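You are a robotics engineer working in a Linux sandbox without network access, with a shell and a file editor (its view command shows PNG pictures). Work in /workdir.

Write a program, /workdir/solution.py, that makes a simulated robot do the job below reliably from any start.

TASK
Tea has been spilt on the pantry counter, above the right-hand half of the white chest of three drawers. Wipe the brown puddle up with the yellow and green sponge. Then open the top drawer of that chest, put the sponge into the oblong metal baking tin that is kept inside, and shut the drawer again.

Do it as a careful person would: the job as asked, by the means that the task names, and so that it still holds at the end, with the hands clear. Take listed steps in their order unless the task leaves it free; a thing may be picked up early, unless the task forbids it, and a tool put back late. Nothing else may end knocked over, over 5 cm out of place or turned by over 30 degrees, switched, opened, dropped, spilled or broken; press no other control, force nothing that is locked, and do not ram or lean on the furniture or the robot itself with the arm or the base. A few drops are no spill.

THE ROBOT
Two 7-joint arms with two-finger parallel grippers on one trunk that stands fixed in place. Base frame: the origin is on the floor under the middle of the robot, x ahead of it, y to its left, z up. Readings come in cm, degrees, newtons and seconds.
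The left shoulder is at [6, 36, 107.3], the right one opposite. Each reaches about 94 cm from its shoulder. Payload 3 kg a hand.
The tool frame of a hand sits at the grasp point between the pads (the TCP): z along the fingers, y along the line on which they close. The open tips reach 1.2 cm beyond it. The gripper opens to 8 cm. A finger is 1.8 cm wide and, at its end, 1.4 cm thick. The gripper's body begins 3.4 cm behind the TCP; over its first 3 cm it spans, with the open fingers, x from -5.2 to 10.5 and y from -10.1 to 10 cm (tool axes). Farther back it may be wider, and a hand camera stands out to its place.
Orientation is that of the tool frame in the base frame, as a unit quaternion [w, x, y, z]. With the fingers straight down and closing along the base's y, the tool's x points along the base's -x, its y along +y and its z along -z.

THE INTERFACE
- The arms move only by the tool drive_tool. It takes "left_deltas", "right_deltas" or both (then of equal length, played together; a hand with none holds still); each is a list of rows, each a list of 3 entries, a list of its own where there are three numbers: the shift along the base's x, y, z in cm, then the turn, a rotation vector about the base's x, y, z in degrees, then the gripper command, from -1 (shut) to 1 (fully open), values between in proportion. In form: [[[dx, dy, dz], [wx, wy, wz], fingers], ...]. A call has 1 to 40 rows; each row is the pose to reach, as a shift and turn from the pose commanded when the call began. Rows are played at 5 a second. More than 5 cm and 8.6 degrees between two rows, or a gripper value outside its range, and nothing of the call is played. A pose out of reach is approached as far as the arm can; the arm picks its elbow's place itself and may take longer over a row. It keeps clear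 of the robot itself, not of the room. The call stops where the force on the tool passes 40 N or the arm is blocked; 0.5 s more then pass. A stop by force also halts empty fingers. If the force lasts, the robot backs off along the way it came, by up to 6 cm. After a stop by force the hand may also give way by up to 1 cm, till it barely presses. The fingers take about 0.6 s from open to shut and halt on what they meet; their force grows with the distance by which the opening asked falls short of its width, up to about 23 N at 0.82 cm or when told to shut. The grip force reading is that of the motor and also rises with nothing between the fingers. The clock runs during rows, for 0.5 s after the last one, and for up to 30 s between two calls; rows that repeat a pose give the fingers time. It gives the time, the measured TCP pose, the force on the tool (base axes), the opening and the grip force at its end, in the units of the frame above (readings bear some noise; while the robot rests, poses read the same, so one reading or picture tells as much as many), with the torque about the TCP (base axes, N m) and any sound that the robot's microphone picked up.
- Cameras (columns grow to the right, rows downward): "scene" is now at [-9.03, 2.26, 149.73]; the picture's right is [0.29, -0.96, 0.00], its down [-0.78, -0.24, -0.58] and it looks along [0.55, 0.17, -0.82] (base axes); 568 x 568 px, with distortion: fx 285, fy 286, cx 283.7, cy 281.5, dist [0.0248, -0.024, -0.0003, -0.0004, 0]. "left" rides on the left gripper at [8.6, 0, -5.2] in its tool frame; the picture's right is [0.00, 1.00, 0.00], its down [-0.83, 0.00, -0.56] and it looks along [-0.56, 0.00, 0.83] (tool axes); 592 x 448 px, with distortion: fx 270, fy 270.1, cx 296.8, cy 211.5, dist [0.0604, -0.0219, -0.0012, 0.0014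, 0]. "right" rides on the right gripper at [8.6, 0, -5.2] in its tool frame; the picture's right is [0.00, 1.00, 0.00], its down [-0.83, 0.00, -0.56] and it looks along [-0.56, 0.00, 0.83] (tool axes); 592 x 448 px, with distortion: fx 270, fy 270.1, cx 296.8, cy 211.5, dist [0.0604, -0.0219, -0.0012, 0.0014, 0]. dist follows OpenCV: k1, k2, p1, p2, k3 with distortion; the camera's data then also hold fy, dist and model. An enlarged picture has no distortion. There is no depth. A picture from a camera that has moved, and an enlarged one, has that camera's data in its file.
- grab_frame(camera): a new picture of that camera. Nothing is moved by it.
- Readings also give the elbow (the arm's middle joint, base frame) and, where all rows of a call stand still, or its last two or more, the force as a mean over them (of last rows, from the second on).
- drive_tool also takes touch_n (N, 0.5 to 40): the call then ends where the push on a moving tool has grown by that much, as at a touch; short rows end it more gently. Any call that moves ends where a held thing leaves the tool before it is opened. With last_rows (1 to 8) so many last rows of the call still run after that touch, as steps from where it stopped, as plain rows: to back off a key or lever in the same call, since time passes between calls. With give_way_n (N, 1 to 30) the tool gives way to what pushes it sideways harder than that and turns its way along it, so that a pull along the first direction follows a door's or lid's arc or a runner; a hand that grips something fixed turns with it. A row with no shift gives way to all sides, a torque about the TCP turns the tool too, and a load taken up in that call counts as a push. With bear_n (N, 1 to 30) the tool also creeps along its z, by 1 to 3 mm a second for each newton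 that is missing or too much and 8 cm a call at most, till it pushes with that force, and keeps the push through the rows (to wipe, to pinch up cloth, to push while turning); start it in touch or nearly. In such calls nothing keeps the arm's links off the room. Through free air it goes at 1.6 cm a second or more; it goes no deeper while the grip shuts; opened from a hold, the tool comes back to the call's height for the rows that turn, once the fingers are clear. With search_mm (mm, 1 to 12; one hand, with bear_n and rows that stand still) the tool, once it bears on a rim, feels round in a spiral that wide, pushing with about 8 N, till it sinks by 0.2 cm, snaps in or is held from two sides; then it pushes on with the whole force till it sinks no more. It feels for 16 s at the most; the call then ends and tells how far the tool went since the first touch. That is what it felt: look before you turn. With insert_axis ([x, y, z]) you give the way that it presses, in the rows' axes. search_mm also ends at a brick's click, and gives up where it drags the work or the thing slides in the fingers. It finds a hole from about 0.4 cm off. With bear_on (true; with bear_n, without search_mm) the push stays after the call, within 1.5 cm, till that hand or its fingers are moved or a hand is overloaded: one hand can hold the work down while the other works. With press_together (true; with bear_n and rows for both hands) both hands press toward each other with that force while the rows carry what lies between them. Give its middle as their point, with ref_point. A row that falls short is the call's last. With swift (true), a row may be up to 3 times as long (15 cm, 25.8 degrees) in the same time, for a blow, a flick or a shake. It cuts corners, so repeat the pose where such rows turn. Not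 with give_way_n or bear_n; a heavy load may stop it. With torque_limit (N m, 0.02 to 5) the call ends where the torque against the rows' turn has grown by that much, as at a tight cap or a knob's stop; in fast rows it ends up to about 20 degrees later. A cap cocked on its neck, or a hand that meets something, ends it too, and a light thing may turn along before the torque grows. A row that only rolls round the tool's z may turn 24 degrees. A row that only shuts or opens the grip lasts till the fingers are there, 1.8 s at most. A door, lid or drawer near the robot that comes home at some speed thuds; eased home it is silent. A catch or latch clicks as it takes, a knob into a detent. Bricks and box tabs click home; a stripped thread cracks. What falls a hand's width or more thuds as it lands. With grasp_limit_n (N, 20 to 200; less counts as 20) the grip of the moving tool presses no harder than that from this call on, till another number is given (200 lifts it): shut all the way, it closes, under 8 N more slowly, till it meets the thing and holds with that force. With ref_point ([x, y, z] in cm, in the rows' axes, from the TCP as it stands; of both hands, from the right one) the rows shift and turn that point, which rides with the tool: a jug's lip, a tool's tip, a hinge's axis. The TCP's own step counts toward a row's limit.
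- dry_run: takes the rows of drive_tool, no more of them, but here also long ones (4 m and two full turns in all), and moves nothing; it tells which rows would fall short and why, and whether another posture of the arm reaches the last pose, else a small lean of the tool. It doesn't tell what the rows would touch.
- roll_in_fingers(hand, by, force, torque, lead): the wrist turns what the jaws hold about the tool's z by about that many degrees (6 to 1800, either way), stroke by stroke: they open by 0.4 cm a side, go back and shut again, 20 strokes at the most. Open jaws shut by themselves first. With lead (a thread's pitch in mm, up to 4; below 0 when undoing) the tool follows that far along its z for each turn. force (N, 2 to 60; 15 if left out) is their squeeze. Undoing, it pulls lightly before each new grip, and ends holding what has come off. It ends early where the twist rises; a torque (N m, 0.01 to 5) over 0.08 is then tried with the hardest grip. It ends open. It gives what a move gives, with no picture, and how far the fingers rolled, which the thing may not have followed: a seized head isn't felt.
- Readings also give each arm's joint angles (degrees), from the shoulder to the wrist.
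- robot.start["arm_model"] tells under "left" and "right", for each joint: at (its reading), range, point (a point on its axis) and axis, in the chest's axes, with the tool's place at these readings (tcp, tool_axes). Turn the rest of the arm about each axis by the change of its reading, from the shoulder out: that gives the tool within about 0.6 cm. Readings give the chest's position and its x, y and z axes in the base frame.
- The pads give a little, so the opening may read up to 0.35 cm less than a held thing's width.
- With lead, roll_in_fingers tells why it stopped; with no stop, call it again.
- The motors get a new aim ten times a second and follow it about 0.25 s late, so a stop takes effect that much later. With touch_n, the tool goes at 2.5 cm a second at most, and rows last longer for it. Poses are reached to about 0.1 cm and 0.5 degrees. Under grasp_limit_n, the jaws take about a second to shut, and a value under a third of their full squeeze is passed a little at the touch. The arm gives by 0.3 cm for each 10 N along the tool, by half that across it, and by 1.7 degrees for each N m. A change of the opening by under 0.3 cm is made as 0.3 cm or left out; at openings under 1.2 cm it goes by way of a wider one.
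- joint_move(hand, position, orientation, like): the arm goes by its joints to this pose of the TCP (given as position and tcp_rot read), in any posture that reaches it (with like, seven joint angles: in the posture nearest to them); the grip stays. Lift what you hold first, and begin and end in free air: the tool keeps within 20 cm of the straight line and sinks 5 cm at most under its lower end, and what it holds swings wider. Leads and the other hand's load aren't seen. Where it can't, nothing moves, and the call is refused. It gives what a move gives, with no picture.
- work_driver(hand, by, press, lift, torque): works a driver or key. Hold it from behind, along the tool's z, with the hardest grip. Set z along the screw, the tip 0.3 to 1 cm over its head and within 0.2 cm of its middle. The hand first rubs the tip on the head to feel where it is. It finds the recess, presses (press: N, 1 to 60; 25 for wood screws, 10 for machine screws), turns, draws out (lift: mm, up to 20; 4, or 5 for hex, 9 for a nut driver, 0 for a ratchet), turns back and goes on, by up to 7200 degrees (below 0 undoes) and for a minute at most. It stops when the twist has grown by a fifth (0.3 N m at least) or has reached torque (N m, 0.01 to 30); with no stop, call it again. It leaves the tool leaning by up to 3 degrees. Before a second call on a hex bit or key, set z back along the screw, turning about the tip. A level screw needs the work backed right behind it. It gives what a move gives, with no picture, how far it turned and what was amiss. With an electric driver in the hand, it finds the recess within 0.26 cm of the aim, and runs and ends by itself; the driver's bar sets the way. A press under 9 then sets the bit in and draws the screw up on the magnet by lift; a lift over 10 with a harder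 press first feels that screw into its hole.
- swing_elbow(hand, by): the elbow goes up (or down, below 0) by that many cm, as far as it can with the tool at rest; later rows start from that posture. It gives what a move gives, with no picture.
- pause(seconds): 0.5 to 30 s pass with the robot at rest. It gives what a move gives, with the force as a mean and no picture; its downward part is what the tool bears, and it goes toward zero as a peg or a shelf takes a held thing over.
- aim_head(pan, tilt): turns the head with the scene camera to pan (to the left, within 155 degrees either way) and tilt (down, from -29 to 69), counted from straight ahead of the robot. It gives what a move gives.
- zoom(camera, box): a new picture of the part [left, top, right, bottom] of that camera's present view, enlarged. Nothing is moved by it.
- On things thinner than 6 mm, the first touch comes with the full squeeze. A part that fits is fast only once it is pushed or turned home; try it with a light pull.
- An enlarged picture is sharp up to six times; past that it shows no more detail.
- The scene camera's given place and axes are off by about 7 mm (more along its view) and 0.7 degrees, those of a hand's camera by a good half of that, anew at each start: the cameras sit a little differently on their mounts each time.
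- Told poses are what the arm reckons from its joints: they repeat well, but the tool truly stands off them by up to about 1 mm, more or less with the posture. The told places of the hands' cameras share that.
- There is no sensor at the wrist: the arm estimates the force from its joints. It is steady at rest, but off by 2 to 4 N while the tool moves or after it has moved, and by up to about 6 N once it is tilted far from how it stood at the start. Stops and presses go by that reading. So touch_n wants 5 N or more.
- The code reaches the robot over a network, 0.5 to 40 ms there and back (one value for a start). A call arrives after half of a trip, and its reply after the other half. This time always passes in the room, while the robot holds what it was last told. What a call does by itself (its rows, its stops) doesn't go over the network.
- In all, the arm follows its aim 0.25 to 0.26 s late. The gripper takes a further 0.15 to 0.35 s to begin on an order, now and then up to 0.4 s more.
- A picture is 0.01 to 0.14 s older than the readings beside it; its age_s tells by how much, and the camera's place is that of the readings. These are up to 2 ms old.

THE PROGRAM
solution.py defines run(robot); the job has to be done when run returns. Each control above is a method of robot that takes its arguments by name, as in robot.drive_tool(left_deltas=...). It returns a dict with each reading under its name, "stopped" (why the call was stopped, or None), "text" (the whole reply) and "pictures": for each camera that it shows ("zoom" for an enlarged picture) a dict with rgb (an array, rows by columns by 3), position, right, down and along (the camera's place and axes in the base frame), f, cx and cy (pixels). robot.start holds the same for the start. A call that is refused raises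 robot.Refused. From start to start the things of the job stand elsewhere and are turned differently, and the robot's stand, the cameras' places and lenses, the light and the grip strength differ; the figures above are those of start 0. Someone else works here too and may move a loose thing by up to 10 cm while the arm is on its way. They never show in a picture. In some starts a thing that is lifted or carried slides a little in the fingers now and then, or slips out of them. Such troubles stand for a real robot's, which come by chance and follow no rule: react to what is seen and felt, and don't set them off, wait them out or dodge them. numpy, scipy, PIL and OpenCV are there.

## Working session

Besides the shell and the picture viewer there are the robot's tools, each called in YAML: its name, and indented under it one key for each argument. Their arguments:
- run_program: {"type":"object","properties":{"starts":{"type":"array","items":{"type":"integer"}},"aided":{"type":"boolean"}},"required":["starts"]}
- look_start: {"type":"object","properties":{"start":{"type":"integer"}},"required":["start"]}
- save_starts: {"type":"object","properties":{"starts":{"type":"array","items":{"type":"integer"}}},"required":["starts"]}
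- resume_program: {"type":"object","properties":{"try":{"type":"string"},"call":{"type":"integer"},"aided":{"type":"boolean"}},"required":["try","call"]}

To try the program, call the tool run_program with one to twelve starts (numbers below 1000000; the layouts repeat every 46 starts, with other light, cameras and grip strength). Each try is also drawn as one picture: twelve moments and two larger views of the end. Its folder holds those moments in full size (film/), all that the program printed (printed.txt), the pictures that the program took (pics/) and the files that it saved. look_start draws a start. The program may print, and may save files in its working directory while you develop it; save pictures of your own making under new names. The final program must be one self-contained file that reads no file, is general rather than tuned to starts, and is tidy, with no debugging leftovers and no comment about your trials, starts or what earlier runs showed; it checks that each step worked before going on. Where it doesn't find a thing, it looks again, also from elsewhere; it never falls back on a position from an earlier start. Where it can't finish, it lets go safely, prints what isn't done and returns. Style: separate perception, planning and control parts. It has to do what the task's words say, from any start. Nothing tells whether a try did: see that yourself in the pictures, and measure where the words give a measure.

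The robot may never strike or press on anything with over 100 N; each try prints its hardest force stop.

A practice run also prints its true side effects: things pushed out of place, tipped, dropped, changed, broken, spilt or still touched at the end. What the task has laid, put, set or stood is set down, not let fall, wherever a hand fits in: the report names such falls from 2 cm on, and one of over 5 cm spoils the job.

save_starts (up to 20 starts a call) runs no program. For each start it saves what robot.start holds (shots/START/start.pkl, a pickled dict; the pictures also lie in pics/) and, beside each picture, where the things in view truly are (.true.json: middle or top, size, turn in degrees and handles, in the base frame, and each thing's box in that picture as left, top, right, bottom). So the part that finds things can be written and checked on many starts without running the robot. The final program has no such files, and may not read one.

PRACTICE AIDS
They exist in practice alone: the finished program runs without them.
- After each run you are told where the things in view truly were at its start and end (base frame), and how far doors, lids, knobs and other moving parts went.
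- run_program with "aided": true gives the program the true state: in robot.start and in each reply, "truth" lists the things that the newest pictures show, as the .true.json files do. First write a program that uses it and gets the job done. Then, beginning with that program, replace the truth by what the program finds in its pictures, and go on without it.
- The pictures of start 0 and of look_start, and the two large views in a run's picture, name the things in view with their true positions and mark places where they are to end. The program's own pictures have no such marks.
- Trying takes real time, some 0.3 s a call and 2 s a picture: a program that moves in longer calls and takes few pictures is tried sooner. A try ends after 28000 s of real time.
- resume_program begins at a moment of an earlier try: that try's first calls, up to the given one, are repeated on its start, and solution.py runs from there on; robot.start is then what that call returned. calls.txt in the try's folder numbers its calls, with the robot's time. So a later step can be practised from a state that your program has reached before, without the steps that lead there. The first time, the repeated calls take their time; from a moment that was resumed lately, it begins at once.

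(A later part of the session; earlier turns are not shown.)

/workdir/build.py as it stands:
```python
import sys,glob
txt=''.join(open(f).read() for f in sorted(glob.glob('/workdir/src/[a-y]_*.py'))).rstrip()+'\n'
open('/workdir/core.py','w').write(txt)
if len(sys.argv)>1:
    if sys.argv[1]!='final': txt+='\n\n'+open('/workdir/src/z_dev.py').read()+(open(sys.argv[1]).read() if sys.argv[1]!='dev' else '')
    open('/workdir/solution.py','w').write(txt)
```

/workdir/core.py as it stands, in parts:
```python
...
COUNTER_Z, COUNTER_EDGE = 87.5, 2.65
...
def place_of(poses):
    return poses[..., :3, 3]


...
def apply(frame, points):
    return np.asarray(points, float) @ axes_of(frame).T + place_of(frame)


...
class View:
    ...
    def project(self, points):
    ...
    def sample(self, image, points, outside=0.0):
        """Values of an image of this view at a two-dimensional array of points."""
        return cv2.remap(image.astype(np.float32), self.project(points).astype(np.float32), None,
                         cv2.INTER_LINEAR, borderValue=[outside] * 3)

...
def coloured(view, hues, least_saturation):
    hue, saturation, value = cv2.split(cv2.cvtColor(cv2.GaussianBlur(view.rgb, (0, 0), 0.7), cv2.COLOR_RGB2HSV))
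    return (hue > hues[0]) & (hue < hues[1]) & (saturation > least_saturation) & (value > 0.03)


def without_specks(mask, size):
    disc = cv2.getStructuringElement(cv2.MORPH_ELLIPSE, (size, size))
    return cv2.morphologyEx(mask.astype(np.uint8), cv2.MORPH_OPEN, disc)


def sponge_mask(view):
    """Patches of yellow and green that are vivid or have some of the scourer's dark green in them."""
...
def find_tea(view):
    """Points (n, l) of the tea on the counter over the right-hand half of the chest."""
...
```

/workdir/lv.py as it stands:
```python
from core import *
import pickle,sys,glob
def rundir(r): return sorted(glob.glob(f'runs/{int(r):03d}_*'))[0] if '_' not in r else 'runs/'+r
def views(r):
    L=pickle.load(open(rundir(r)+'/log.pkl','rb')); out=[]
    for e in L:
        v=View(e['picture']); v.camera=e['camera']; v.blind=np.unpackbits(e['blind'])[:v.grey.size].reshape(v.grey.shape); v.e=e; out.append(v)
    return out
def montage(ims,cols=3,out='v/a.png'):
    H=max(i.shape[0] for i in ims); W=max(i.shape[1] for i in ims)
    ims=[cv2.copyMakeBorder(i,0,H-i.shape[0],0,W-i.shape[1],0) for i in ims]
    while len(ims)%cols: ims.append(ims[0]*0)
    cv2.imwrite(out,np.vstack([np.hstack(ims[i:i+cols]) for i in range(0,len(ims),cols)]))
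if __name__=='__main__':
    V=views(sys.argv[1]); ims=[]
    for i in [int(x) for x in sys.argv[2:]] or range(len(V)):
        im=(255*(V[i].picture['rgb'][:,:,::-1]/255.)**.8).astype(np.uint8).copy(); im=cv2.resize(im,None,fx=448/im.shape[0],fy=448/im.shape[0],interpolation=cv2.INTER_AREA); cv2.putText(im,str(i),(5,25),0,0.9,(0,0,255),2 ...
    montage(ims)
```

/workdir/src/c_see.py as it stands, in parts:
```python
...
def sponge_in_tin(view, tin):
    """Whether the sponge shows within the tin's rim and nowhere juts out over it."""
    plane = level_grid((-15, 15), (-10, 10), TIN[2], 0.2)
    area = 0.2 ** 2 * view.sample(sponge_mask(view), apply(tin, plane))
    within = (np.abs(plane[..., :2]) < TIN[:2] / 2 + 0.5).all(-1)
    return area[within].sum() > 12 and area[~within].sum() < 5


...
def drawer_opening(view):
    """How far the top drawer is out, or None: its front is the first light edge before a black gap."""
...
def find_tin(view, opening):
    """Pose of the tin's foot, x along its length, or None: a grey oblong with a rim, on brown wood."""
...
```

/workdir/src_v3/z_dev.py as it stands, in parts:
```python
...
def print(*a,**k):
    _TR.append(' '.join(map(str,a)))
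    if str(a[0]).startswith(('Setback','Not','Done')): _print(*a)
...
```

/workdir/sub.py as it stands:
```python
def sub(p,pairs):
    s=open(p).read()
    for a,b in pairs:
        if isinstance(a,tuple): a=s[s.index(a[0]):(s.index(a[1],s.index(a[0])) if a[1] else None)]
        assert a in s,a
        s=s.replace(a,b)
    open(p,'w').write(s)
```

View /workdir/v/a.png

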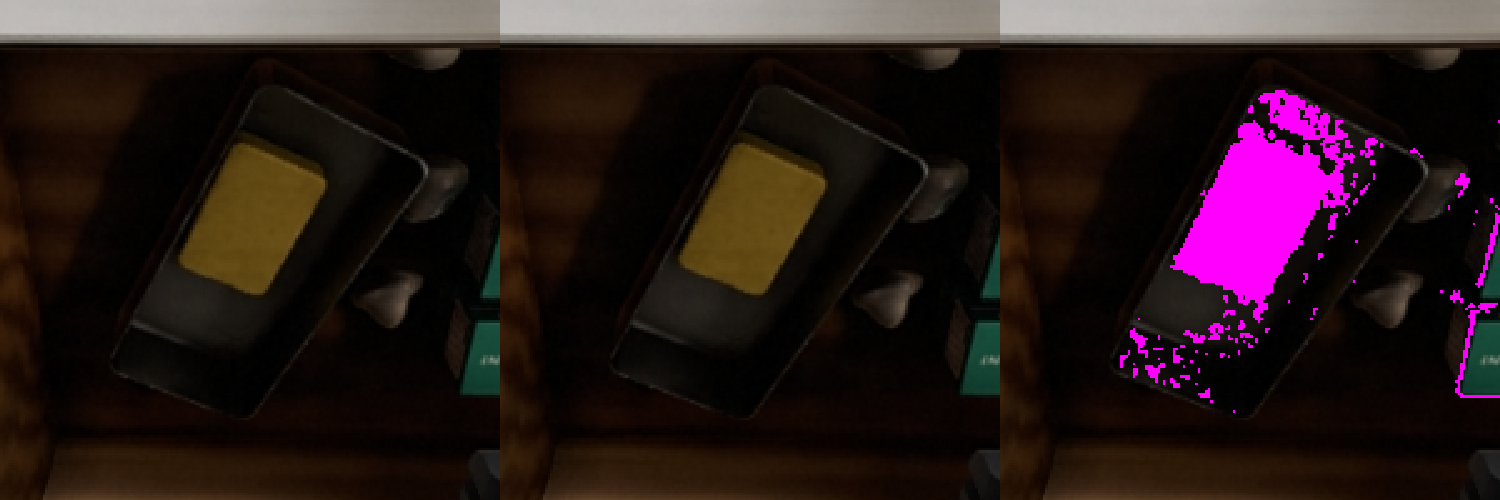

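```bash
cd /workdir && export OMP_NUM_THREADS=1 && python3 - <<'E'
from lv import *
import os
for d in sorted(glob.glob('runs/0[12]*')):
    if not os.path.exists(d+'/log.pkl') or int(d[5:8])<17 or int(d[5:8]) in (18,19): continue
    V=views(d[5:]); v=V[3]
    hsv=cv2.cvtColor(cv2.GaussianBlur(v.rgb,(0,0),0.7),cv2.COLOR_RGB2HSV)
    tea=find_tea(v)
    pts=np.c_[tea,np.full(len(tea),COUNTER_Z)][:,None]
    if not len(tea): continue
    h=v.sample(hsv,pts)[:,0]
    sm=sponge_mask(v); y=sm&(hsv[...,0]<60)
    m=without_specks(coloured(v,(38.5,60),0.62)&(v.grey>0.08)&(cv2.dilate(sm.astype(np.uint8),np.ones((5,5)))==0),3)
    print(d[5:],'tea h',np.percentile(h[:,0],[5,50,95]).round(0),'s',np.percentile(h[:,1],[50,95]).round(2),'sp h',np.percentile(hsv[y][:,0],[5,50]).round(0),'s',np.percentile(hsv[y][:,1],[5,50]).round(2),'extra',m.sum(), [int(without_specks(coloured(w,(38.5,60),0.62)&(w.grey>0.08)&(cv2.dilate(sponge_mask(w).astype(np.uint8),np.ones((5,5)))==0),3).sum()) for w in V[4:14]])
E
```

```text
017_start0 tea h [34. 36. 37.] s [0.49 0.55] sp h [45. 48.] s [0.4  0.58] extra 0 [0, 0, 5, 0, 246, 0, 0, 0, 23, 0]
017_start1 tea h [33. 35. 36.] s [0.48 0.54] sp h [46. 51.] s [0.39 0.56] extra 0 [0, 0, 0, 0, 0, 0, 0, 0, 12, 0]
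017_start2 tea h [33. 35. 36.] s [0.52 0.57] sp h [43. 53.] s [0.39 0.51] extra 0 [0, 0, 74, 0, 10, 0, 0, 0, 0, 0]
017_start3 tea h [35. 36. 37.] s [0.47 0.52] sp h [44. 46.] s [0.42 0.67] extra 0 [0, 0, 0, 0, 0, 0, 0, 0, 0, 0]
017_start4 tea h [35. 36. 37.] s [0.47 0.53] sp h [44. 46.] s [0.45 0.67] extra 0 [0, 0, 97, 0, 0, 0, 0, 0, 0, 0]
017_start6 tea h [34. 35. 37.] s [0.44 0.49] sp h [45. 50.] s [0.4  0.55] extra 0 [0, 0, 0, 0, 8, 0, 0, 0, 0, 0]
017_start7 tea h [33. 35. 36.] s [0.49 0.54] sp h [42. 45.] s [0.52 0.67] extra 0 [0, 0, 0, 0, 0, 0, 0, 0]
017_start8 tea h [33. 35. 36.] s [0.5  0.56] sp h [43. 47.] s [0.46 0.64] extra 0 [0, 0, 0, 0, 0, 0, 0, 0, 0, 0]
020_start13 tea h [35. 36. 38.] s [0.47 0.53] sp h [44. 46.] s [0.42 0.67] extra 0 [0, 0, 0, 0, 0, 0, 0, 0, 0, 0]
020_start4 tea h [35. 36. 37.] s [0.48 0.53] sp h [44. 46.] s [0.44 0.66] extra 0 [0, 0, 18, 0, 0, 0, 0, 0, 0, 0]
020_start6 tea h [34. 35. 37.] s [0.44 0.49] sp h [45. 50.] s [0.39 0.56] extra 0 [0, 0, 0, 0, 0, 0, 0, 0, 0, 0]
020_start7 tea h [33. 35. 36.] s [0.49 0.54] sp h [42. 45.] s [0.52 0.67] extra 0 [0, 0, 0, 0, 0, 0, 0, 0, 0, 0]
021_start10 tea h [33. 34. 35.] s [0.49 0.54] sp h [42. 47.] s [0.44 0.63] extra 0 [0, 0, 16, 0, 0, 0, 0, 0, 0, 0]
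021_start11 tea h [33. 35. 36.] s [0.48 0.53] sp h [44. 49.] s [0.4  0.58] extra 0 [0, 0, 0, 0, 0, 0, 0, 0, 0, 0]
021_start12 tea h [33. 35. 36.] s [0.48 0.53] sp h [43. 51.] s [0.43 0.56] extra 0 [0, 0, 0, 0, 0, 0, 0, 0, 0, 0]
021_start13 tea h [35. 36. 38.] s [0.47 0.53] sp h [43. 46.] s [0.38 0.68] extra 0 [0, 0, 5, 0, 0, 0, 0, 0, 0, 0]
021_start14 tea h [33. 35. 36.] s [0.47 0.53] sp h [47. 52.] s [0.36 0.48] extra 0 [0, 0, 0, 0, 0, 0, 0, 0, 0, 0]
021_start15 tea h [33. 35. 37.] s [0.49 0.55] sp h [43. 46.] s [0.44 0.67] extra 0 [0, 0, 58, 0, 0, 0, 0, 0, 0, 0]
021_start19 tea h [35. 36. 37.] s [0.46 0.51] sp h [46. 49.] s [0.39 0.58] extra 0 [0, 0, 0, 0, 0, 0, 0, 0, 0, 0]
021_start20 tea h [34. 36. 37.] s [0.46 0.51] sp h [43. 48.] s [0.4  0.61] extra 0 [0, 0, 121, 0, 0, 0, 0, 0, 0, 0]
021_start24 tea h [33. 35. 36.] s [0.49 0.54] sp h [43. 48.] s [0.48 0.62] extra 0 [0, 0, 1793, 0, 0, 0, 11, 0, 322, 0]
021_start9 tea h [34. 36. 39.] s [0.48 0.54] sp h [46. 50.] s [0.39 0.58] extra 0 [0, 0, 0, 0, 0, 0, 0, 0, 0, 0]
```

```bash
cd /workdir && export OMP_NUM_THREADS=1 && python3 - <<'E'
from sub import sub
sub('src/c_see.py',[("    area = 0.2 ** 2 * view.sample(sponge_mask(view), apply(tin, plane))\n","    shaded_yellow = without_specks(coloured(view, (38, 60), 0.6) & (view.grey > 0.1), 5)\n    area = 0.2 ** 2 * view.sample(sponge_mask(view) | shaded_yellow, apply(tin, plane))\n")])
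E
python3 build.py dev; cat > ti.py <<'E'
from lv import *
import os
for d in sorted(glob.glob('runs/0*')):
    if not os.path.exists(d+'/log.pkl') or int(d[5:8])<int(sys.argv[1]): continue
    V=views(d[5:]); out=[]; last=None
    for i,v in enumerate(V):
        if v.e.get('caller')=='views' and i>2:
            cam=place_of(v.camera)
            if cam[0]>-13 or last is not None and np.abs(cam-last).max()<0.01: continue
            last=cam; o=drawer_opening(v)
            if o and o>12:
                t=find_tin(v,o)
                out.append('%d:%s'%(i,None if t is None else sponge_in_tin(v,t)))
    print(d[5:],*out[:7])
E
python3 ti.py 17
```

```text
017_start0 10:False 23:True
017_start1 10:False 21:True
017_start2 13:False
017_start3 10:False 21:True
017_start4 10:False 25:True
017_start6 10:False 21:False
017_start7
017_start8 10:False 21:True
018_start6 3:False
019_start6 3:False
020_start13 8:False 17:False 25:False 33:False 41:False
020_start4 8:False 17:False 25:True
020_start6 8:False 14:True
020_start7 12:False 18:True
021_start10
021_start11 8:False 14:True
021_start12 11:False 17:True
021_start13 8:False 14:True
021_start14 9:False 10:False 11:False 12:False
021_start15 8:False 14:True
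021_start19 8:False 14:True
021_start20 8:False 14:True
021_start24 8:False 14:True
021_start9 8:False 14:True
```

run_program:
  starts: [13,19,14,4,28,29]
  aided: true

```text
start 13: the program ran to its end; ended at 294 s after 120 calls; force stops 0; side effects: sponge was let fall 3 cm into its place; picture: runs/023_start13/film.png
truly, at the start (base frame, cm): sponge middle [66.5, 25.5, 89.1]; top pantry drawer middle [67.5, 32.3, 67.0], slid to 0.0 (shut 0.0, open 29.6); loaf pan middle [94.3, 24.4, 64.4], turned -41.0 degrees; black tea box middle [50.8, 48.7, 90.3], turned -130.0 degrees; wooden tray middle [56.0, 51.1, 90.4], turned -135.0 degrees; lemon tea box middle [58.5, 56.4, 90.3], turned -133.0 degrees; chai tea box middle [44.1, 55.4, 90.3], turned -136.0 degrees; kettle switch middle [75.7, 34.2, 91.3], turned to 0.0 degrees (shut 0.0, open 14.0); mint tea box middle [51.8, 63.1, 90.3], turned -139.0 degrees; kettle lid middle [86.3, 31.0, 109.0], turned to -0.0 degrees (shut 0.0, open 82.0); kettle plug middle [84.9, 55.2, 103.0], turned -45.0 degrees; kettle middle [84.3, 29.1, 98.9], turned -135.0 degrees; kettle cord middle [87.9, 41.8, 89.7]; kettle base middle [86.5, 31.3, 88.6], turned -135.0 degrees
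truly, at the end (base frame, cm): sponge middle [92.5, 21.7, 63.4]; top pantry drawer middle [67.5, 32.3, 67.0], slid to 0.0 (shut 0.0, open 29.6); loaf pan middle [94.3, 24.4, 64.4], turned -41.0 degrees; chai tea box middle [44.1, 55.4, 90.3], turned -136.0 degrees; black tea box middle [50.8, 48.7, 90.3], turned -130.0 degrees; microwave timer dial middle [61.0, -54.8, 101.2], turned to 0.0 degrees (shut 0.0, open 180.0); microwave start button middle [60.3, -56.6, 94.9], slid to -0.0 (shut 0.0, open 0.3); wooden tray middle [56.0, 51.1, 90.4], turned -135.0 degrees; mint tea box middle [51.8, 63.1, 90.3], turned -139.0 degrees; microwave stop button middle [62.9, -54.0, 94.9], slid to -0.0 (shut 0.0, open 0.3); lemon tea box middle [58.5, 56.4, 90.3], turned -133.0 degrees; slotted wooden block middle [52.8, -72.7, 97.5], turned -139.0 degrees
truly, parts that move: top pantry drawer slides from 0 (shut) to 296 (open) mm: 0 at the start, 0 to 232.7 on the way, 0 at the end; kettle switch turns from 0 (shut) to 14 (open) degrees: 0 at the start, 0 to 0 on the way, 0 at the end; kettle lid turns from 0 (shut) to 82 (open) degrees: -0 at the start, -0 to -0 on the way, -0 at the end; microwave door turns from 0 (shut) to 95 (open) degrees: 0 at the start, 0 to 0 on the way, 0 at the end; microwave timer dial turns from 0 (shut) to 180 (open) degrees: 0 at the start, 0 to 0 on the way, 0 at the end; microwave start button slides from 0 (shut) to 3 (open) mm: -0 at the start, -0 to -0 on the way, -0 at the end; microwave stop button slides from 0 (shut) to 3 (open) mm: -0 at the start, -0 to -0 on the way, -0 at the end; rice cooker cook button slides from 0 (shut) to 3 (open) mm: -0 at the start, -0 to -0 on the way, -0 at the end
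Done.

start 19: the program ran to its end; ended at 263 s after 105 calls; force stops 0; side effects: none; picture: runs/023_start19/film.png
truly, at the start (base frame, cm): sponge middle [70.6, 15.3, 89.1]; top pantry drawer middle [74.5, 25.2, 67.0], slid to 0.0 (shut 0.0, open 29.6); loaf pan middle [102.5, 16.1, 64.4], turned 134.0 degrees; black tea box middle [57.9, 41.6, 90.3], turned -130.0 degrees; chai tea box middle [51.2, 48.4, 90.3], turned -136.0 degrees; wooden tray middle [63.1, 44.0, 90.4], turned -135.0 degrees; lemon tea box middle [65.5, 49.3, 90.3], turned -133.0 degrees; mint tea box middle [58.8, 56.0, 90.3], turned -139.0 degrees; kettle switch middle [82.8, 27.2, 91.3], turned to 0.0 degrees (shut 0.0, open 14.0)
truly, at the end (base frame, cm): sponge middle [104.1, 16.0, 65.0]; top pantry drawer middle [74.5, 25.2, 67.0], slid to 0.0 (shut 0.0, open 29.6); loaf pan middle [102.5, 16.1, 64.4], turned 134.0 degrees; chai tea box middle [51.2, 48.4, 90.3], turned -136.0 degrees; black tea box middle [57.9, 41.6, 90.3], turned -130.0 degrees; wooden tray middle [63.1, 44.0, 90.4], turned -135.0 degrees; mint tea box middle [58.8, 56.0, 90.3], turned -139.0 degrees; lemon tea box middle [65.5, 49.3, 90.3], turned -133.0 degrees; microwave timer dial middle [68.1, -61.9, 101.2], turned to 0.0 degrees (shut 0.0, open 180.0)
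truly, parts that move: top pantry drawer slides from 0 (shut) to 296 (open) mm: 0 at the start, 0 to 290.5 on the way, 0 at the end; kettle switch turns from 0 (shut) to 14 (open) degrees: 0 at the start, 0 to 0 on the way, 0 at the end; microwave timer dial turns from 0 (shut) to 180 (open) degrees: 0 at the start, 0 to 0 on the way, 0 at the end; microwave stop button slides from 0 (shut) to 3 (open) mm: -0 at the start, -0 to -0 on the way, -0 at the end; microwave start button slides from 0 (shut) to 3 (open) mm: -0 at the start, -0 to -0 on the way, -0 at the end; microwave door turns from 0 (shut) to 95 (open) degrees: 0 at the start, 0 to 0 on the way, 0 at the end; toaster browning dial turns from 0 (shut) to 250 (open) degrees: 100 at the start, 100 to 100 on the way, 100 at the end; kettle lid turns from 0 (shut) to 82 (open) degrees: -0 at the start, -0 to -0 on the way, -0 at the end
Done.

start 14: the program ran to its end; ended at 248 s after 107 calls; force stops 0; side effects: none; picture: runs/023_start14/film.png
truly, at the start (base frame, cm): sponge middle [62.7, -18.9, 89.1]; top pantry drawer middle [70.6, -14.9, 67.0], slid to 0.0 (shut 0.0, open 29.6); loaf pan middle [79.6, -36.8, 64.4], turned 180.0 degrees; toaster cancel button middle [57.1, -67.8, 91.3], slid to -0.0 (shut 0.0, open 0.2); rice cooker cook button middle [79.4, -52.2, 100.0], slid to -0.0 (shut 0.0, open 0.3); toaster browning dial middle [51.4, -69.7, 91.3], turned to 100.0 degrees (shut 0.0, open 250.0); kettle lid middle [83.0, -29.1, 109.0], turned to -0.0 degrees (shut 0.0, open 82.0); kettle middle [80.2, -29.0, 98.9], turned 180.0 degrees; rice cooker stop button middle [85.4, -51.5, 100.0], slid to -0.0 (shut 0.0, open 0.3); toaster lever middle [58.3, -78.7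, 100.1], slid to -0.0 (shut 0.0, open 7.6); microwave door middle [25.5, -73.8, 98.7], turned to 0.0 degrees (shut 0.0, open 95.0); kettle switch middle [77.8, -19.3, 91.3], turned to 0.0 degrees (shut 0.0, open 14.0); rice cooker lid middle [84.0, -64.9, 112.5], turned to -0.0 degrees (shut 0.0, open 88.0); kettle base middle [83.3, -29.0, 88.6], turned 180.0 degrees
truly, at the end (base frame, cm): sponge middle [79.6, -33.0, 63.4]; top pantry drawer middle [70.6, -14.9, 67.0], slid to 0.0 (shut 0.0, open 29.6); loaf pan middle [79.6, -36.8, 64.4], turned 180.0 degrees; microwave door middle [25.5, -73.8, 98.7], turned to 0.0 degrees (shut 0.0, open 95.0); toaster browning dial middle [51.4, -69.7, 91.3], turned to 100.0 degrees (shut 0.0, open 250.0); toaster cancel button middle [57.1, -67.8, 91.3], slid to -0.0 (shut 0.0, open 0.2); microwave timer dial middle [4.4, -71.9, 101.2], turned to 0.0 degrees (shut 0.0, open 180.0); dutch oven middle [22.6, -88.5, 116.1], turned -180.0 degrees
truly, parts that move: top pantry drawer slides from 0 (shut) to 296 (open) mm: 0 at the start, 0 to 292.7 on the way, 0 at the end; toaster cancel button slides from 0 (shut) to 2 (open) mm: -0 at the start, -0 to -0 on the way, -0 at the end; rice cooker cook button slides from 0 (shut) to 3 (open) mm: -0 at the start, -0 to -0 on the way, -0 at the end; toaster browning dial turns from 0 (shut) to 250 (open) degrees: 100 at the start, 100 to 100 on the way, 100 at the end; kettle lid turns from 0 (shut) to 82 (open) degrees: -0 at the start, -0 to -0 on the way, -0 at the end; rice cooker stop button slides from 0 (shut) to 3 (open) mm: -0 at the start, -0 to -0 on the way, -0 at the end; toaster lever slides from 0 (shut) to 76 (open) mm: -0 at the start, -0 to -0 on the way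, -0 at the end; microwave door turns from 0 (shut) to 95 (open) degrees: 0 at the start, 0 to 0 on the way, 0 at the end
Done.

start 4: the program ran to its end; ended at 229 s after 96 calls; force stops 0; side effects: sponge was let fall 3 cm into its place; picture: runs/023_start4/film.png
truly, at the start (base frame, cm): sponge middle [65.3, 21.6, 89.1]; top pantry drawer middle [67.5, 32.3, 67.0], slid to 0.0 (shut 0.0, open 29.6); loaf pan middle [92.6, 25.4, 64.4], turned -57.0 degrees; black tea box middle [50.8, 48.7, 90.3], turned -130.0 degrees; wooden tray middle [56.0, 51.1, 90.4], turned -135.0 degrees; chai tea box middle [44.1, 55.4, 90.3], turned -136.0 degrees; lemon tea box middle [58.5, 56.4, 90.3], turned -133.0 degrees; mint tea box middle [51.8, 63.1, 90.3], turned -139.0 degrees; kettle switch middle [75.7, 34.2, 91.3], turned to 0.0 degrees (shut 0.0, open 14.0); kettle lid middle [86.3, 31.0, 109.0], turned to -0.0 degrees (shut 0.0, open 82.0); kettle plug middle [84.9, 55.2, 103.0], turned -45.0 degrees; kettle middle [84.3, 29.1, 98.9], turned -135.0 degrees
truly, at the end (base frame, cm): sponge middle [88.1, 22.5, 63.4]; top pantry drawer middle [67.5, 32.3, 67.0], slid to 0.0 (shut 0.0, open 29.6); loaf pan middle [92.6, 25.4, 64.4], turned -57.0 degrees; chai tea box middle [44.1, 55.4, 90.3], turned -136.0 degrees; black tea box middle [50.8, 48.7, 90.3], turned -130.0 degrees; microwave timer dial middle [61.0, -54.8, 101.2], turned to 0.0 degrees (shut 0.0, open 180.0); wooden tray middle [56.0, 51.1, 90.4], turned -135.0 degrees; microwave start button middle [60.3, -56.6, 94.9], slid to -0.0 (shut 0.0, open 0.3); mint tea box middle [51.8, 63.1, 90.3], turned -139.0 degrees; microwave stop button middle [62.9, -54.0,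 94.9], slid to -0.0 (shut 0.0, open 0.3); lemon tea box middle [58.5, 56.4, 90.3], turned -133.0 degrees; slotted wooden block middle [52.8, -72.7, 97.5], turned -139.0 degrees
truly, parts that move: top pantry drawer slides from 0 (shut) to 296 (open) mm: 0 at the start, 0 to 221.1 on the way, 0 at the end; kettle switch turns from 0 (shut) to 14 (open) degrees: 0 at the start, 0 to 0 on the way, 0 at the end; kettle lid turns from 0 (shut) to 82 (open) degrees: -0 at the start, -0 to -0 on the way, -0 at the end; microwave timer dial turns from 0 (shut) to 180 (open) degrees: 0 at the start, 0 to 0 on the way, 0 at the end; microwave door turns from 0 (shut) to 95 (open) degrees: 0 at the start, 0 to 0 on the way, 0 at the end; microwave stop button slides from 0 (shut) to 3 (open) mm: -0 at the start, -0 to -0 on the way, -0 at the end; microwave start button slides from 0 (shut) to 3 (open) mm: -0 at the start, -0 to -0 on the way, -0 at the end; rice cooker cook button slides from 0 (shut) to 3 (open) mm: -0 at the start, -0 to -0 on the way, -0 at the end
Done.

start 28: the program ran to its end; ended at 262 s after 105 calls; force stops 0; side effects: none; picture: runs/023_start28/film.png
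truly, at the start (base frame, cm): sponge middle [74.0, 15.1, 89.1]; top pantry drawer middle [74.5, 25.3, 67.0], slid to 0.0 (shut 0.0, open 29.6); loaf pan middle [98.5, 19.7, 64.4], turned 130.0 degrees; chai tea box middle [51.2, 48.4, 90.3], turned -136.0 degrees; black tea box middle [57.9, 41.7, 90.3], turned -130.0 degrees; wooden tray middle [63.1, 44.0, 90.4], turned -135.0 degrees; mint tea box middle [58.8, 56.0, 90.3], turned -139.0 degrees; lemon tea box middle [65.5, 49.3, 90.3], turned -133.0 degrees; kettle switch middle [82.8, 27.2, 91.3], turned to 0.0 degrees (shut 0.0, open 14.0)
truly, at the end (base frame, cm): sponge middle [95.5, 16.9, 63.4]; top pantry drawer middle [74.5, 25.3, 67.0], slid to 0.0 (shut 0.0, open 29.6); loaf pan middle [98.5, 19.8, 64.4], turned 130.0 degrees; chai tea box middle [51.2, 48.4, 90.3], turned -136.0 degrees; black tea box middle [57.9, 41.7, 90.3], turned -130.0 degrees; mint tea box middle [58.8, 56.0, 90.3], turned -139.0 degrees; wooden tray middle [63.1, 44.0, 90.4], turned -135.0 degrees; lemon tea box middle [65.5, 49.3, 90.3], turned -133.0 degrees; microwave timer dial middle [68.1, -61.9, 101.2], turned to 0.0 degrees (shut 0.0, open 180.0)
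truly, parts that move: top pantry drawer slides from 0 (shut) to 296 (open) mm: 0 at the start, 0 to 291.1 on the way, 0 at the end; kettle switch turns from 0 (shut) to 14 (open) degrees: 0 at the start, 0 to 0 on the way, 0 at the end; microwave timer dial turns from 0 (shut) to 180 (open) degrees: 0 at the start, 0 to 0 on the way, 0 at the end; microwave stop button slides from 0 (shut) to 3 (open) mm: -0 at the start, -0 to -0 on the way, -0 at the end; microwave start button slides from 0 (shut) to 3 (open) mm: -0 at the start, -0 to -0 on the way, -0 at the end; microwave door turns from 0 (shut) to 95 (open) degrees: 0 at the start, 0 to 0 on the way, 0 at the end; toaster browning dial turns from 0 (shut) to 250 (open) degrees: 100 at the start, 100 to 100 on the way, 100 at the end; kettle lid turns from 0 (shut) to 82 (open) degrees: -0 at the start, -0 to -0 on the way, -0 at the end
Done.

start 29: the program ran to its end; ended at 239 s after 97 calls; force stops 0; side effects: none; picture: runs/023_start29/film.png
truly, at the start (base frame, cm): sponge middle [68.7, 19.2, 89.1]; top pantry drawer middle [71.0, 28.8, 67.0], slid to 0.0 (shut 0.0, open 29.6); loaf pan middle [97.7, 20.6, 64.4], turned -51.0 degrees; black tea box middle [54.4, 45.2, 90.3], turned -130.0 degrees; chai tea box middle [47.7, 51.9, 90.3], turned -136.0 degrees; wooden tray middle [59.5, 47.5, 90.4], turned -135.0 degrees; lemon tea box middle [62.0, 52.8, 90.3], turned -133.0 degrees; mint tea box middle [55.3, 59.5, 90.3], turned -139.0 degrees; kettle switch middle [79.3, 30.7, 91.3], turned to 0.0 degrees (shut 0.0, open 14.0)
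truly, at the end (base frame, cm): sponge middle [96.1, 20.4, 65.0]; top pantry drawer middle [71.0, 28.8, 67.0], slid to 0.0 (shut 0.0, open 29.6); loaf pan middle [97.6, 20.6, 64.4], turned -51.0 degrees; chai tea box middle [47.7, 51.9, 90.3], turned -136.0 degrees; black tea box middle [54.4, 45.2, 90.3], turned -130.0 degrees; microwave timer dial middle [64.6, -58.3, 101.2], turned to 0.0 degrees (shut 0.0, open 180.0); wooden tray middle [59.5, 47.5, 90.4], turned -135.0 degrees; mint tea box middle [55.3, 59.5, 90.3], turned -139.0 degrees; lemon tea box middle [62.0, 52.8, 90.3], turned -133.0 degrees; microwave start button middle [63.8, -60.1, 94.9], slid to -0.0 (shut 0.0, open 0.3); microwave stop button middle [66.4, -57.5, 94.9], slid to -0.0 (shut 0.0, open 0.3)
truly, parts that move: top pantry drawer slides from 0 (shut) to 296 (open) mm: 0 at the start, 0 to 275.5 on the way, 0 at the end; kettle switch turns from 0 (shut) to 14 (open) degrees: 0 at the start, 0 to 0 on the way, 0 at the end; microwave timer dial turns from 0 (shut) to 180 (open) degrees: 0 at the start, 0 to 0 on the way, 0 at the end; microwave start button slides from 0 (shut) to 3 (open) mm: -0 at the start, -0 to -0 on the way, -0 at the end; microwave stop button slides from 0 (shut) to 3 (open) mm: -0 at the start, -0 to -0 on the way, -0 at the end; microwave door turns from 0 (shut) to 95 (open) degrees: 0 at the start, 0 to 0 on the way, 0 at the end; kettle lid turns from 0 (shut) to 82 (open) degrees: -0 at the start, -0 to -0 on the way, -0 at the end; rice cooker cook button slides from 0 (shut) to 3 (open) mm: -0 at the start, -0 to -0 on the way, -0 at the end
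Done.
```

```bash
cd /workdir && export OMP_NUM_THREADS=1 && for s in 19 29 13; do echo == $s; awk '/plan .* take_sponge/{c++} {a[NR]=$0; if($0~/take_sponge/)l=NR} END{for(i=l;i<=l+32;i++)print a[i]}' runs/023_start$s/trace.txt | sed -E 's/ q\[[^]]*\]//' | cut -c1-330 | grep -v follow; done; python3 - <<'E'
from lv import *
ims=[]
for s in (13,19,4,29):
    V=views('023_start%d'%s); v=V[-2]; t=find_tin(v,drawer_opening(v))
    p=v.project(apply(t,[[0,0,3]]))[0].astype(int)
    im=(255*(v.picture['rgb'][:,:,::-1]/255.)**.7).astype(np.uint8)
    ims.append(cv2.resize(im[max(p[1]-80,0):p[1]+80,p[0]-70:p[0]+70],None,fx=2.5,fy=2.5,interpolation=cv2.INTER_CUBIC))
montage(ims,4)
E
```

```text
== 19
plan left take_sponge None
  #67 169s r (4.7 -6.7 97.1|0.22 -0.01 -0.98|0) w8.0/0.0 F[0, 1, -1]  
  view 11 #68 right grasp
  sponge ('(7.97 -6.53 89.10 yaw 180.0)', array([9. , 6.2, 3.2]))
  #69 173s r (4.8 -6.5 90.0|0.22 -0.00 -0.98|-1) w8.0/0.0 F[0, 1, 0] {'touch_n': 7} 
  view 12 #70 right grasp
  match 0.66
  #71 175s r (4.8 -6.5 90.2|0.22 -0.00 -0.98|-1) w3.1/8.5 F[-1, 1, 1]  
  TRUTH sponge #72 [ 8.1 -6.7 93.1]
  #72 178s r (4.8 -6.7 94.5|0.22 -0.01 -0.98|0) w3.1/8.0 F[-1, 0, -2]  
  TRUTH sponge #73 [ -4.4 -25.9  94.7]
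  #73 185s r (-3.8 -25.4 98.2|0.62 -0.48 -0.63|164) w3.1/7.2 F[0, 0, -1]  
  view 13 #74 right stow
  tin None
  TRUTH sponge #75 [ -4.4 -25.9  74.7]
  #75 194s r (-3.8 -25.4 78.2|0.62 -0.47 -0.63|164) w3.1/7.1 F[-1, 2, 0] {'touch_n': 9} 
  TRUTH sponge #76 [ -4.2 -25.4  74.8]
  #76 195s r (-3.6 -25.0 78.3|0.62 -0.46 -0.63|164) w3.1/7.8 F[-1, 0, -1] {'touch_n': 9} 
  TRUTH sponge #77 [ -4.4 -25.7  66.8]
  #77 200s r (-3.7 -25.3 70.3|0.62 -0.47 -0.63|164) w3.1/8.1 F[-1, -1, 1] {'touch_n': 6} 
  #78 202s r (-3.6 -25.2 70.2|0.62 -0.47 -0.63|164) w5.5/2.7 F[-1, 0, 0]  
  #79 203s r (-3.6 -25.2 70.2|0.62 -0.47 -0.63|164) w5.8/2.5 F[-1, 1, 0]  
  #80 205s r (-3.6 -25.2 70.2|0.62 -0.47 -0.63|164) w6.2/1.1 F[-1, 0, 0]  
  #81 207s r (-3.6 -25.2 70.2|0.62 -0.47 -0.63|164) w6.6/0.1 F[-1, 0, 0]  
  #82 209s r (-3.6 -25.2 70.2|0.62 -0.47 -0.63|164) w7.0/0.1 F[-1, 1, 0]  
  TRUTH sponge #83 [  1.2 -27.1  65. ]
  #83 214s r (-3.9 -25.4 98.1|0.62 -0.47 -0.63|164) w7.0/0.0 F[-1, 0, -1]  
plan right views 0.7 in 0s (-15.2 -20.1 95.7|-0.13 -0.01 -0.99|3) (-15.2 -20.1 95.7|-0.13 -0.01 -0.99|3)
  #87 220s r (-15.2 -20.2 95.7|-0.13 -0.00 -0.99|3) w8.0/0.1 F[2, 0, -2]  
  view 14 #88 right views
  tin (0.20 -25.90 61.40 yaw -1.5)
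== 29
plan left take_sponge 44.6 in 10s (5.3 -6.9 96.5|0.27 -0.02 -0.96|178) (5.3 -6.9 89.5|0.27 -0.02 -0.96|178) (5.3 -6.9 93.9|0.27 -0.02 -0.96|178) (-3.2 -24.4 96.3|0.33 -0.33 -0.89|-16) (-3.2 -24.4 74.7|0.33 -0.33 -0.89|-16) (-1.4 -24.1 74.7|0.33 -0.33 -0.89|-16) (-1.4 -24.1 68.6|0.33 -0.33 -0.89|-16) (-1.1 -23.6 71.5|0.33 -0.33 -
  #64 154s l (5.3 -7.0 96.5|0.28 -0.02 -0.96|178) w8.0/0.0 F[0, 2, 1]  
  view 11 #65 left grasp
  sponge ('(7.94 -6.61 89.10 yaw 177.6)', array([9. , 6.2, 3.2]))
  #66 158s l (5.4 -6.5 89.5|0.27 -0.03 -0.96|177) w8.0/0.0 F[-1, 1, 0] {'touch_n': 7} 
  view 12 #67 left grasp
  match 0.92
  #69 161s l (5.4 -6.5 89.6|0.27 -0.03 -0.96|177) w3.2/9.4 F[-2, 0, 2]  
  #69 161s l (5.4 -6.5 89.6|0.27 -0.03 -0.96|177) w3.2/9.4 F[-2, 0, 2]  
  TRUTH sponge #70 [ 7.9 -6.9 93.2]
  #70 163s l (5.3 -6.8 93.8|0.27 -0.02 -0.96|178) w3.2/9.6 F[0, 1, 1]  
  TRUTH sponge #71 [ -4.8 -24.3  94.3]
  #71 170s l (-3.2 -24.4 96.4|0.33 -0.33 -0.88|-16) w3.2/9.5 F[-2, 1, 0]  
  view 13 #72 left stow
  tin None
  TRUTH sponge #73 [ -4.9 -24.4  72.5]
  #73 180s l (-3.2 -24.4 74.7|0.32 -0.33 -0.89|-16) w3.2/10.2 F[-2, 1, 1] {'touch_n': 9} 
  TRUTH sponge #74 [ -3.  -24.1  72.5]
  #74 181s l (-1.4 -24.1 74.6|0.32 -0.33 -0.89|-16) w3.2/9.6 F[-2, 0, 0] {'touch_n': 9} 
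  TRUTH sponge #75 [ -3.  -24.1  66.5]
  #75 185s l (-1.4 -24.1 68.7|0.33 -0.33 -0.88|-16) w3.2/9.8 F[-1, -1, 0] {'touch_n': 6} 
  #76 187s l (-1.4 -24.1 68.6|0.33 -0.33 -0.88|-16) w5.5/3.5 F[-3, -1, 0]  
  #77 189s l (-1.4 -24.1 68.6|0.33 -0.33 -0.88|-16) w5.9/2.4 F[-3, -1, 0]  
  #78 190s l (-1.4 -24.1 68.6|0.33 -0.33 -0.88|-16) w6.2/0.7 F[-3, -1, 0]  
  TRUTH sponge #79 [ -2.6 -24.5  65.3]
  #79 192s l (-1.4 -24.1 68.6|0.33 -0.33 -0.88|-16) w6.6/0.1 F[-3, -1, 0]  
  #80 193s l (-1.4 -24.1 68.5|0.33 -0.33 -0.88|-16) w7.0/0.0 F[-3, -1, 0]  
  TRUTH sponge #81 [  0.3 -23.6  65. ]
  #81 199s l (-3.2 -24.4 96.4|0.33 -0.33 -0.88|-16) w7.0/0.0 F[-1, 0, -2]  
plan left views 0.1 in 0s (-15.1 -19.9 95.7|-0.13 0.00 -0.99|-0) (-15.1 -19.9 95.7|-0.13 0.00 -0.99|-0)
== 13
plan right take_sponge 101.9 in 10s (4.7 -6.7 96.6|0.22 0.07 -0.97|180) (4.7 -6.7 89.6|0.22 0.07 -0.97|180) (4.7 -6.7 91.9|0.22 0.07 -0.97|180) (-0.6 -22.0 97.7|0.68 -0.20 -0.70|3) (-0.6 -22.0 76.4|0.68 -0.20 -0.70|3) (2.3 -23.6 76.4|0.68 -0.20 -0.70|3) (2.3 -23.6 70.5|0.68 -0.20 -0.70|3) (2.3 -23.1 73.4|0.68 -0.20 -0.70|3) (2.3
  #83 204s r (4.8 -6.6 96.5|0.22 0.07 -0.97|180) w8.0/0.0 F[0, 0, 0]  
  view 14 #84 right grasp
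  sponge ('(7.78 -6.55 89.10 yaw 178.9)', array([9. , 6.2, 3.2]))
  #85 208s r (4.6 -6.6 89.6|0.22 0.06 -0.97|179) w8.0/0.1 F[0, 0, 2] {'touch_n': 7} 
  view 15 #86 right grasp
  match 0.94
  #88 212s r (4.6 -6.6 89.7|0.23 0.06 -0.97|179) w3.2/8.5 F[0, -1, 2]  
  #88 212s r (4.6 -6.6 89.7|0.23 0.06 -0.97|179) w3.2/8.5 F[0, -1, 2]  
  TRUTH sponge #89 [ 8.2 -6.5 91.2]
  #89 213s r (4.6 -6.6 91.8|0.22 0.07 -0.97|-180) w3.2/8.7 F[-1, 0, -1]  
  TRUTH sponge #90 [ -2.1 -22.2  94.5]
  #90 221s r (-0.5 -21.9 97.8|0.68 -0.21 -0.70|4) w3.2/8.5 F[-1, 1, 1]  
  view 16 #91 right stow
  tin None
  TRUTH sponge #92 [ -2.1 -22.2  73.1]
  #92 230s r (-0.6 -22.1 76.4|0.68 -0.20 -0.70|3) w3.2/8.6 F[-1, 0, 2] {'touch_n': 9} 
  TRUTH sponge #93 [  0.7 -23.8  73.2]
  #93 232s r (2.3 -23.5 76.5|0.68 -0.20 -0.71|4) w3.2/8.3 F[-2, -1, 1] {'touch_n': 9} 
  TRUTH sponge #94 [  0.8 -23.9  67.5]
  #94 236s r (2.4 -23.7 70.8|0.68 -0.20 -0.70|4) w3.2/8.7 F[-1, 1, 2] {'touch_n': 6} 
  #95 238s r (2.3 -23.7 70.6|0.68 -0.20 -0.70|3) w5.5/2.9 F[-1, 0, 2]  
  #96 239s r (2.3 -23.7 70.6|0.68 -0.20 -0.70|3) w5.8/2.2 F[-2, 1, 1]  
  #97 241s r (2.3 -23.7 70.6|0.68 -0.20 -0.70|3) w6.2/0.6 F[-1, 1, 1]  
  TRUTH sponge #98 [  2.9 -25.1  63.4]
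  #98 242s r (2.3 -23.7 70.6|0.68 -0.21 -0.70|4) w6.6/0.1 F[-1, 1, 0]  
  #99 244s r (2.2 -23.6 70.4|0.68 -0.20 -0.71|3) w7.0/0.0 F[-1, -1, 1]  
  #100 250s r (-0.6 -22.1 97.9|0.69 -0.20 -0.70|3) w7.0/0.0 F[0, -2, 0]  
plan right views 0.3 in 0s (-15.1 -20.0 95.7|-0.13 -0.00 -0.99|1) (-15.1 -20.0 95.7|-0.13 -0.00 -0.99|1)
  #103 254s r (-15.1 -20.1 95.7|-0.13 -0.00 -0.99|1) w8.0/0.1 F[0, 0, 0]  
```

View /workdir/v/a.png

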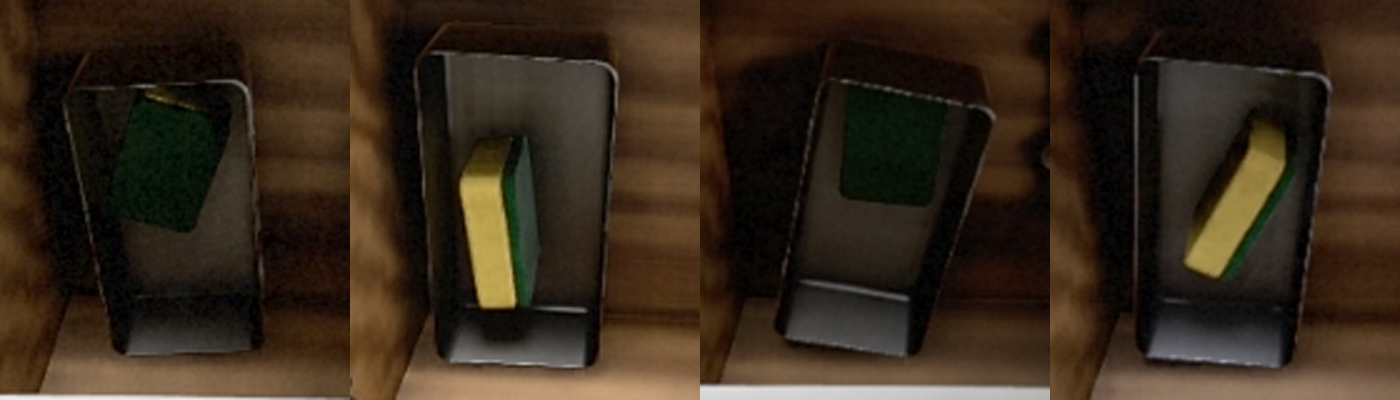

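```bash
cd /workdir && export OMP_NUM_THREADS=1 && ls runs | tr '\n' ' '; echo; cat diag.py; for d in runs/00*_start{3,4,16,7,13} runs/01*_start{3,4,16,7,13}; do [ -d $d ] && { echo "== $d"; head -c 600 $d/printed.txt; }; done 2>/dev/null | head -60
```

```text
002_start1 004_start2 005_start2 006_start16 007_start16 008_start4 008_start5 009_start2 010_start2 011_start5 012_start3 013_start5 014_start3 014_start5 015_start3 015_start5 016_start5 017_start0 017_start1 017_start2 017_start3 017_start4 017_start6 017_start7 017_start8 018_start6 019_start6 020_start13 020_start4 020_start6 020_start7 021_start10 021_start11 021_start12 021_start13 021_start14 021_start15 021_start19 021_start20 021_start24 021_start9 022_start10 023_start13 023_start14 023_start19 023_start28 023_start29 023_start4 
from tq import *
import core
last={}
_rate=Planner.rate
def rate(self,arm,motion,values,now=None,others=None):
    r=_rate(self,arm,motion,values,now,others); last.update(d=r[0],v=r[1],m=motion); return r
Planner.rate=rate
def forced(P,h,m,q,o):
    p=P.plan_for(h,m,q,o); c,legs,_=P.trace(m,last['v'])
    print('   ',{k:round(float(x),1) for k,x in zip(m.ranges,last['v'][0])},'feasible' if p else 'INFEASIBLE')
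    return Plan(h,c[0],legs,last['v'][0,-7:],(last['d']**2).sum())
def diag(arm,plan,others):
    poses,ends=interpolate(plan.corners,1.0,4); q=plan.joints[None]; Q=[]
    for p in poses:
        q,_=arm.inverse(p[None],q,10); Q.append(q[0])
    Q=np.array(Q)
    for i,leg in enumerate(plan.legs):
        m=slice(ends[i],ends[i+1]+1); g=hand_gaps(poses[m][None],leg)[0].min(0)
        c=arm.spheres(Q[m]); sg=np.min([point_gaps(c,gr)-arm.radii for gr in leg.room[1:]],0).min(0)[2:15]
        print('    leg',i,desc(plan.corners[i+1]),'fing %.1f'%g[:6].min(),'hand',' '.join('%.1f'%x for x in g[6:12]),'load %.1f'%g[-1],'arm %.1f(%d)'%(arm.gaps(Q[m],leg.room,others).min(),sg.argmin()+2),'slack %.0f(j%d)'%(np.minimum(Q[m]-arm.low,arm.high-Q[m]).min(),np.minimum(Q[m]-arm.low,arm.high-Q[m]).min(0).argmin()+1),'str %.1f'%arm.stretch(poses[m]).max())
if __name__=='__main__':
  what=sys.argv[1]; s=int(sys.argv[2]); S,base,arms,P,q,sp,tin=setup(s); W=free_travel(base); room=pantry(base)
  for h in HANDS: q[h]=P.plan_for(h,rest_motion(room,base,h),q[h],arms[other[h]].spheres(q[other[h]])).joints
  tin=shifted(tin,[-W,0,0]); r=pantry(base,W,tin)
  if what=='stow': m=after_pick(r,Sponge(pose([8,-6.5,89.1]),SPONGE),stow_motion(r,tin),STOWING_GRIP); print('tin',desc(tin@pose([0,0,0],tool_axes())))
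  if what=='fetch': m=after_pick(room,sp,set_down_motion(room),FETCHING_GRIP)
  for h in sys.argv[3:]:
    o=arms[other[h]].spheres(q[other[h]]); t=time.time(); p=forced(P,h,m,q[h],o)
    print(h,'%.1f in %.0fs'%(p.cost,time.time()-t),p.joints.round(),'fall %.1f'%((p.corners[6]@p.legs[1].hold.pose[0])[2,3]-63.4)); diag(arms[h],p._replace(corners=p.corners[:9],legs=p.legs[:8]),o)
== runs/008_start4
1.6 left [ 35  35 122] -> [35.0, 35.04, 121.97] F [-0.4, 0.8, -2.3] w 7.99 0.0 q [1.0, -48.6, 0.6, 138.6, 0.4, 89.9, 1.4] elbow [-12.29, 36.21, 134.4] None {}
[   6.   74.   31.   78.  150.   35. -102.]
like [ 22.  19.  14. 104.  51.  65.  -9.]
3.5 right [ 50.9  10.5 104.3] -> [50.94, 10.5, 104.36] F [-1.4, 1.1, -0.5] w 7.99 0.1 q [21.2, 19.6, 15.0, 104.2, 50.8, 64.9, -8.6] elbow [22.1, -27.49, 134.4] None {}
like [ 11.  41.  22. 101. 102.  55. -56.]
5.4 right [61.4 11.2 92.1] -> [61.43, 11.2, 92.09] F [-0.9, 1.5, 1.4] w 7.99 0.0 q [11.3, 41.4, 21.7, 101.5, 101.9, 54.6, -56.6] elbow [31.51, -2== runs/006_start16
3.1 left [ 35  25 118] -> [35.02, 24.97, 118.0] F [1.0, 4.3, 1.5] w 8.0 0.1 q [4.1, -47.0, 12.0, 142.7, 8.6, 83.7, 11.4] elbow [-11.73, 35.5, 134.71] None {}
5.0 right [ 45 -15 112] -> [44.99, -15.03, 112.02] F [0.8, -2.3, -1.5] w 8.0 0.0 q [30.9, -20.3, -2.4, 132.8, -0.8, 67.3, 28.9] elbow [3.39, -37.99, 139.8] None {}
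(array([ 44.99, -15.03, 112.02]), array([[-0.999996  , -0.00200199,  0.00199799],
       [-0.00199799,  0.999996  ,  0.00200199],
       [-0.00200199,  0.00199799, -0.999996  ]]))
7.8 right [ 45 -10 125] -> [44.92, -9.98, 124.96] F [0.4, -0.9, -0.8] w 8.0 0.1 q [32.0, -16.1, 1.== runs/007_start16
1.5 left [ 35  35 122] -> [34.99, 34.99, 122.0] F [2.4, 4.2, 3.2] w 8.0 0.1 q [-2.2, -48.7, 2.7, 138.5, 1.9, 90.0, -0.3] elbow [-12.29, 34.91, 134.3] None {}
[  74.   71.  -37.   92. -152.   32.  -76.]
like [ 50.  11.  -3. 109. -37.  70.   4.]
3.3 right [ 53.1   0.2 106.3] -> [53.12, 0.3, 106.21] F [2.7, -0.2, -1.3] w 8.0 0.2 q [47.9, 11.0, -0.6, 108.4, -37.7, 70.0, 4.7] elbow [15.51, -25.61, 136.71] None {}
like [ 62.  18. -11. 116. -74.  64. -35.]
4.9 right [ 55.2   2.1 100.3] -> [55.18, 2.05, 100.22] F [4.6, -1.2, -1.8] w 8.0 0.1 q [60.1, 18.3, -9.1, 116.0, -74.8, 64.4, -34.6] elbow [15.9, == runs/012_start3
like [ 31.  35.   1.  97.  -1.  48. -13.]
side h 6 dy 0 x 5.02 True [30.9, 67.8, 1.6, 77.0, -2.6, 35.3, -11.3]
side h 6 dy 5 x 5.06 True [35.0, 66.3, 1.6, 80.7, -2.9, 32.8, -6.9]
side h 6 dy 6 x 3.77 True [35.1, 66.2, 2.1, 80.6, -2.7, 33.2, -6.5]
side h 6 dy 7 x 1.83 True [36.1, 65.9, 2.1, 81.3, -3.2, 32.6, -5.4]
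side h 6 dy 8 x 1.94 True [37.0, 65.8, 2.0, 81.6, -3.5, 32.7, -4.3]
side h 6 dy 9 x 1.91 True [37.5, 65.4, 2.4, 82.4, -3.5, 31.9, -3.4]
side h 6 dy 11 x 1.95 True [39.0, 65.5, 2.5, 82.6, -3.9, 31.7, -2.0]
side h 6 dy 13 x 1.88 True [40.6, 65.3, 2.7, 82.7, -4.0, 32.0, -0.2]
side h 6 dy== runs/014_start3
  view 0 #0 None find_chest_by_head
base (-55.05 23.60 0.00 yaw -44.0)
plan left locate_chest 0.1 in 0s (0.6 32.8 118.3|0.00 0.00 -1.00|-44) (0.6 32.8 118.3|0.00 0.00 -1.00|-44)
  #1 follow left [[-13, -50, -4, 144, -3, 85, -15]]
  #2 5s l (0.5 32.8 118.2|-0.00 0.00 -1.00|-44) w8.0/0.0 F[0, -4, 0] q[-14, -50, -3, 144, -2, 85, -16]  
plan right locate_chest 0.5 in 0s (-62.3 -31.8 117.9|0.00 0.00 -1.00|-44) (-62.3 -31.8 117.9|0.00 0.00 -1.00|-44)
  #4 follow right [[12, -54, -20, 145, -16, 88, 0]]
  #5 10s r (-62.2 -31.8 117.9|-0.01 0.00 -1.00|-44) w8.0/0.0 F[0, 0, -1] q[11, -54, -19, 145, -16, == runs/015_start3
== runs/017_start3
== runs/017_start4
== runs/017_start7
Setback: neither arm has room for the next move.
Setback: neither arm has room for the next move.
Setback: neither arm has room for the next move.
Setback: neither arm has room for the next move.
Traceback (most recent call last):
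  File "solution.py", line 1375, in run
    try: globals().get('experiment',_run)(Proxy(robot))
         ~~~~~~~~~~~~~~~~~~~~~~~~~~~~~~~~^^^^^^^^^^^^^^
  File "solution.py", line 1324, in run
    persist(step)
    ~~~~~~~^^^^^^
  File "solution.py", line 1317, in persist
    raise Failure('several tries came to nothing')
<run_path>.Failure: several tries came to noth
```

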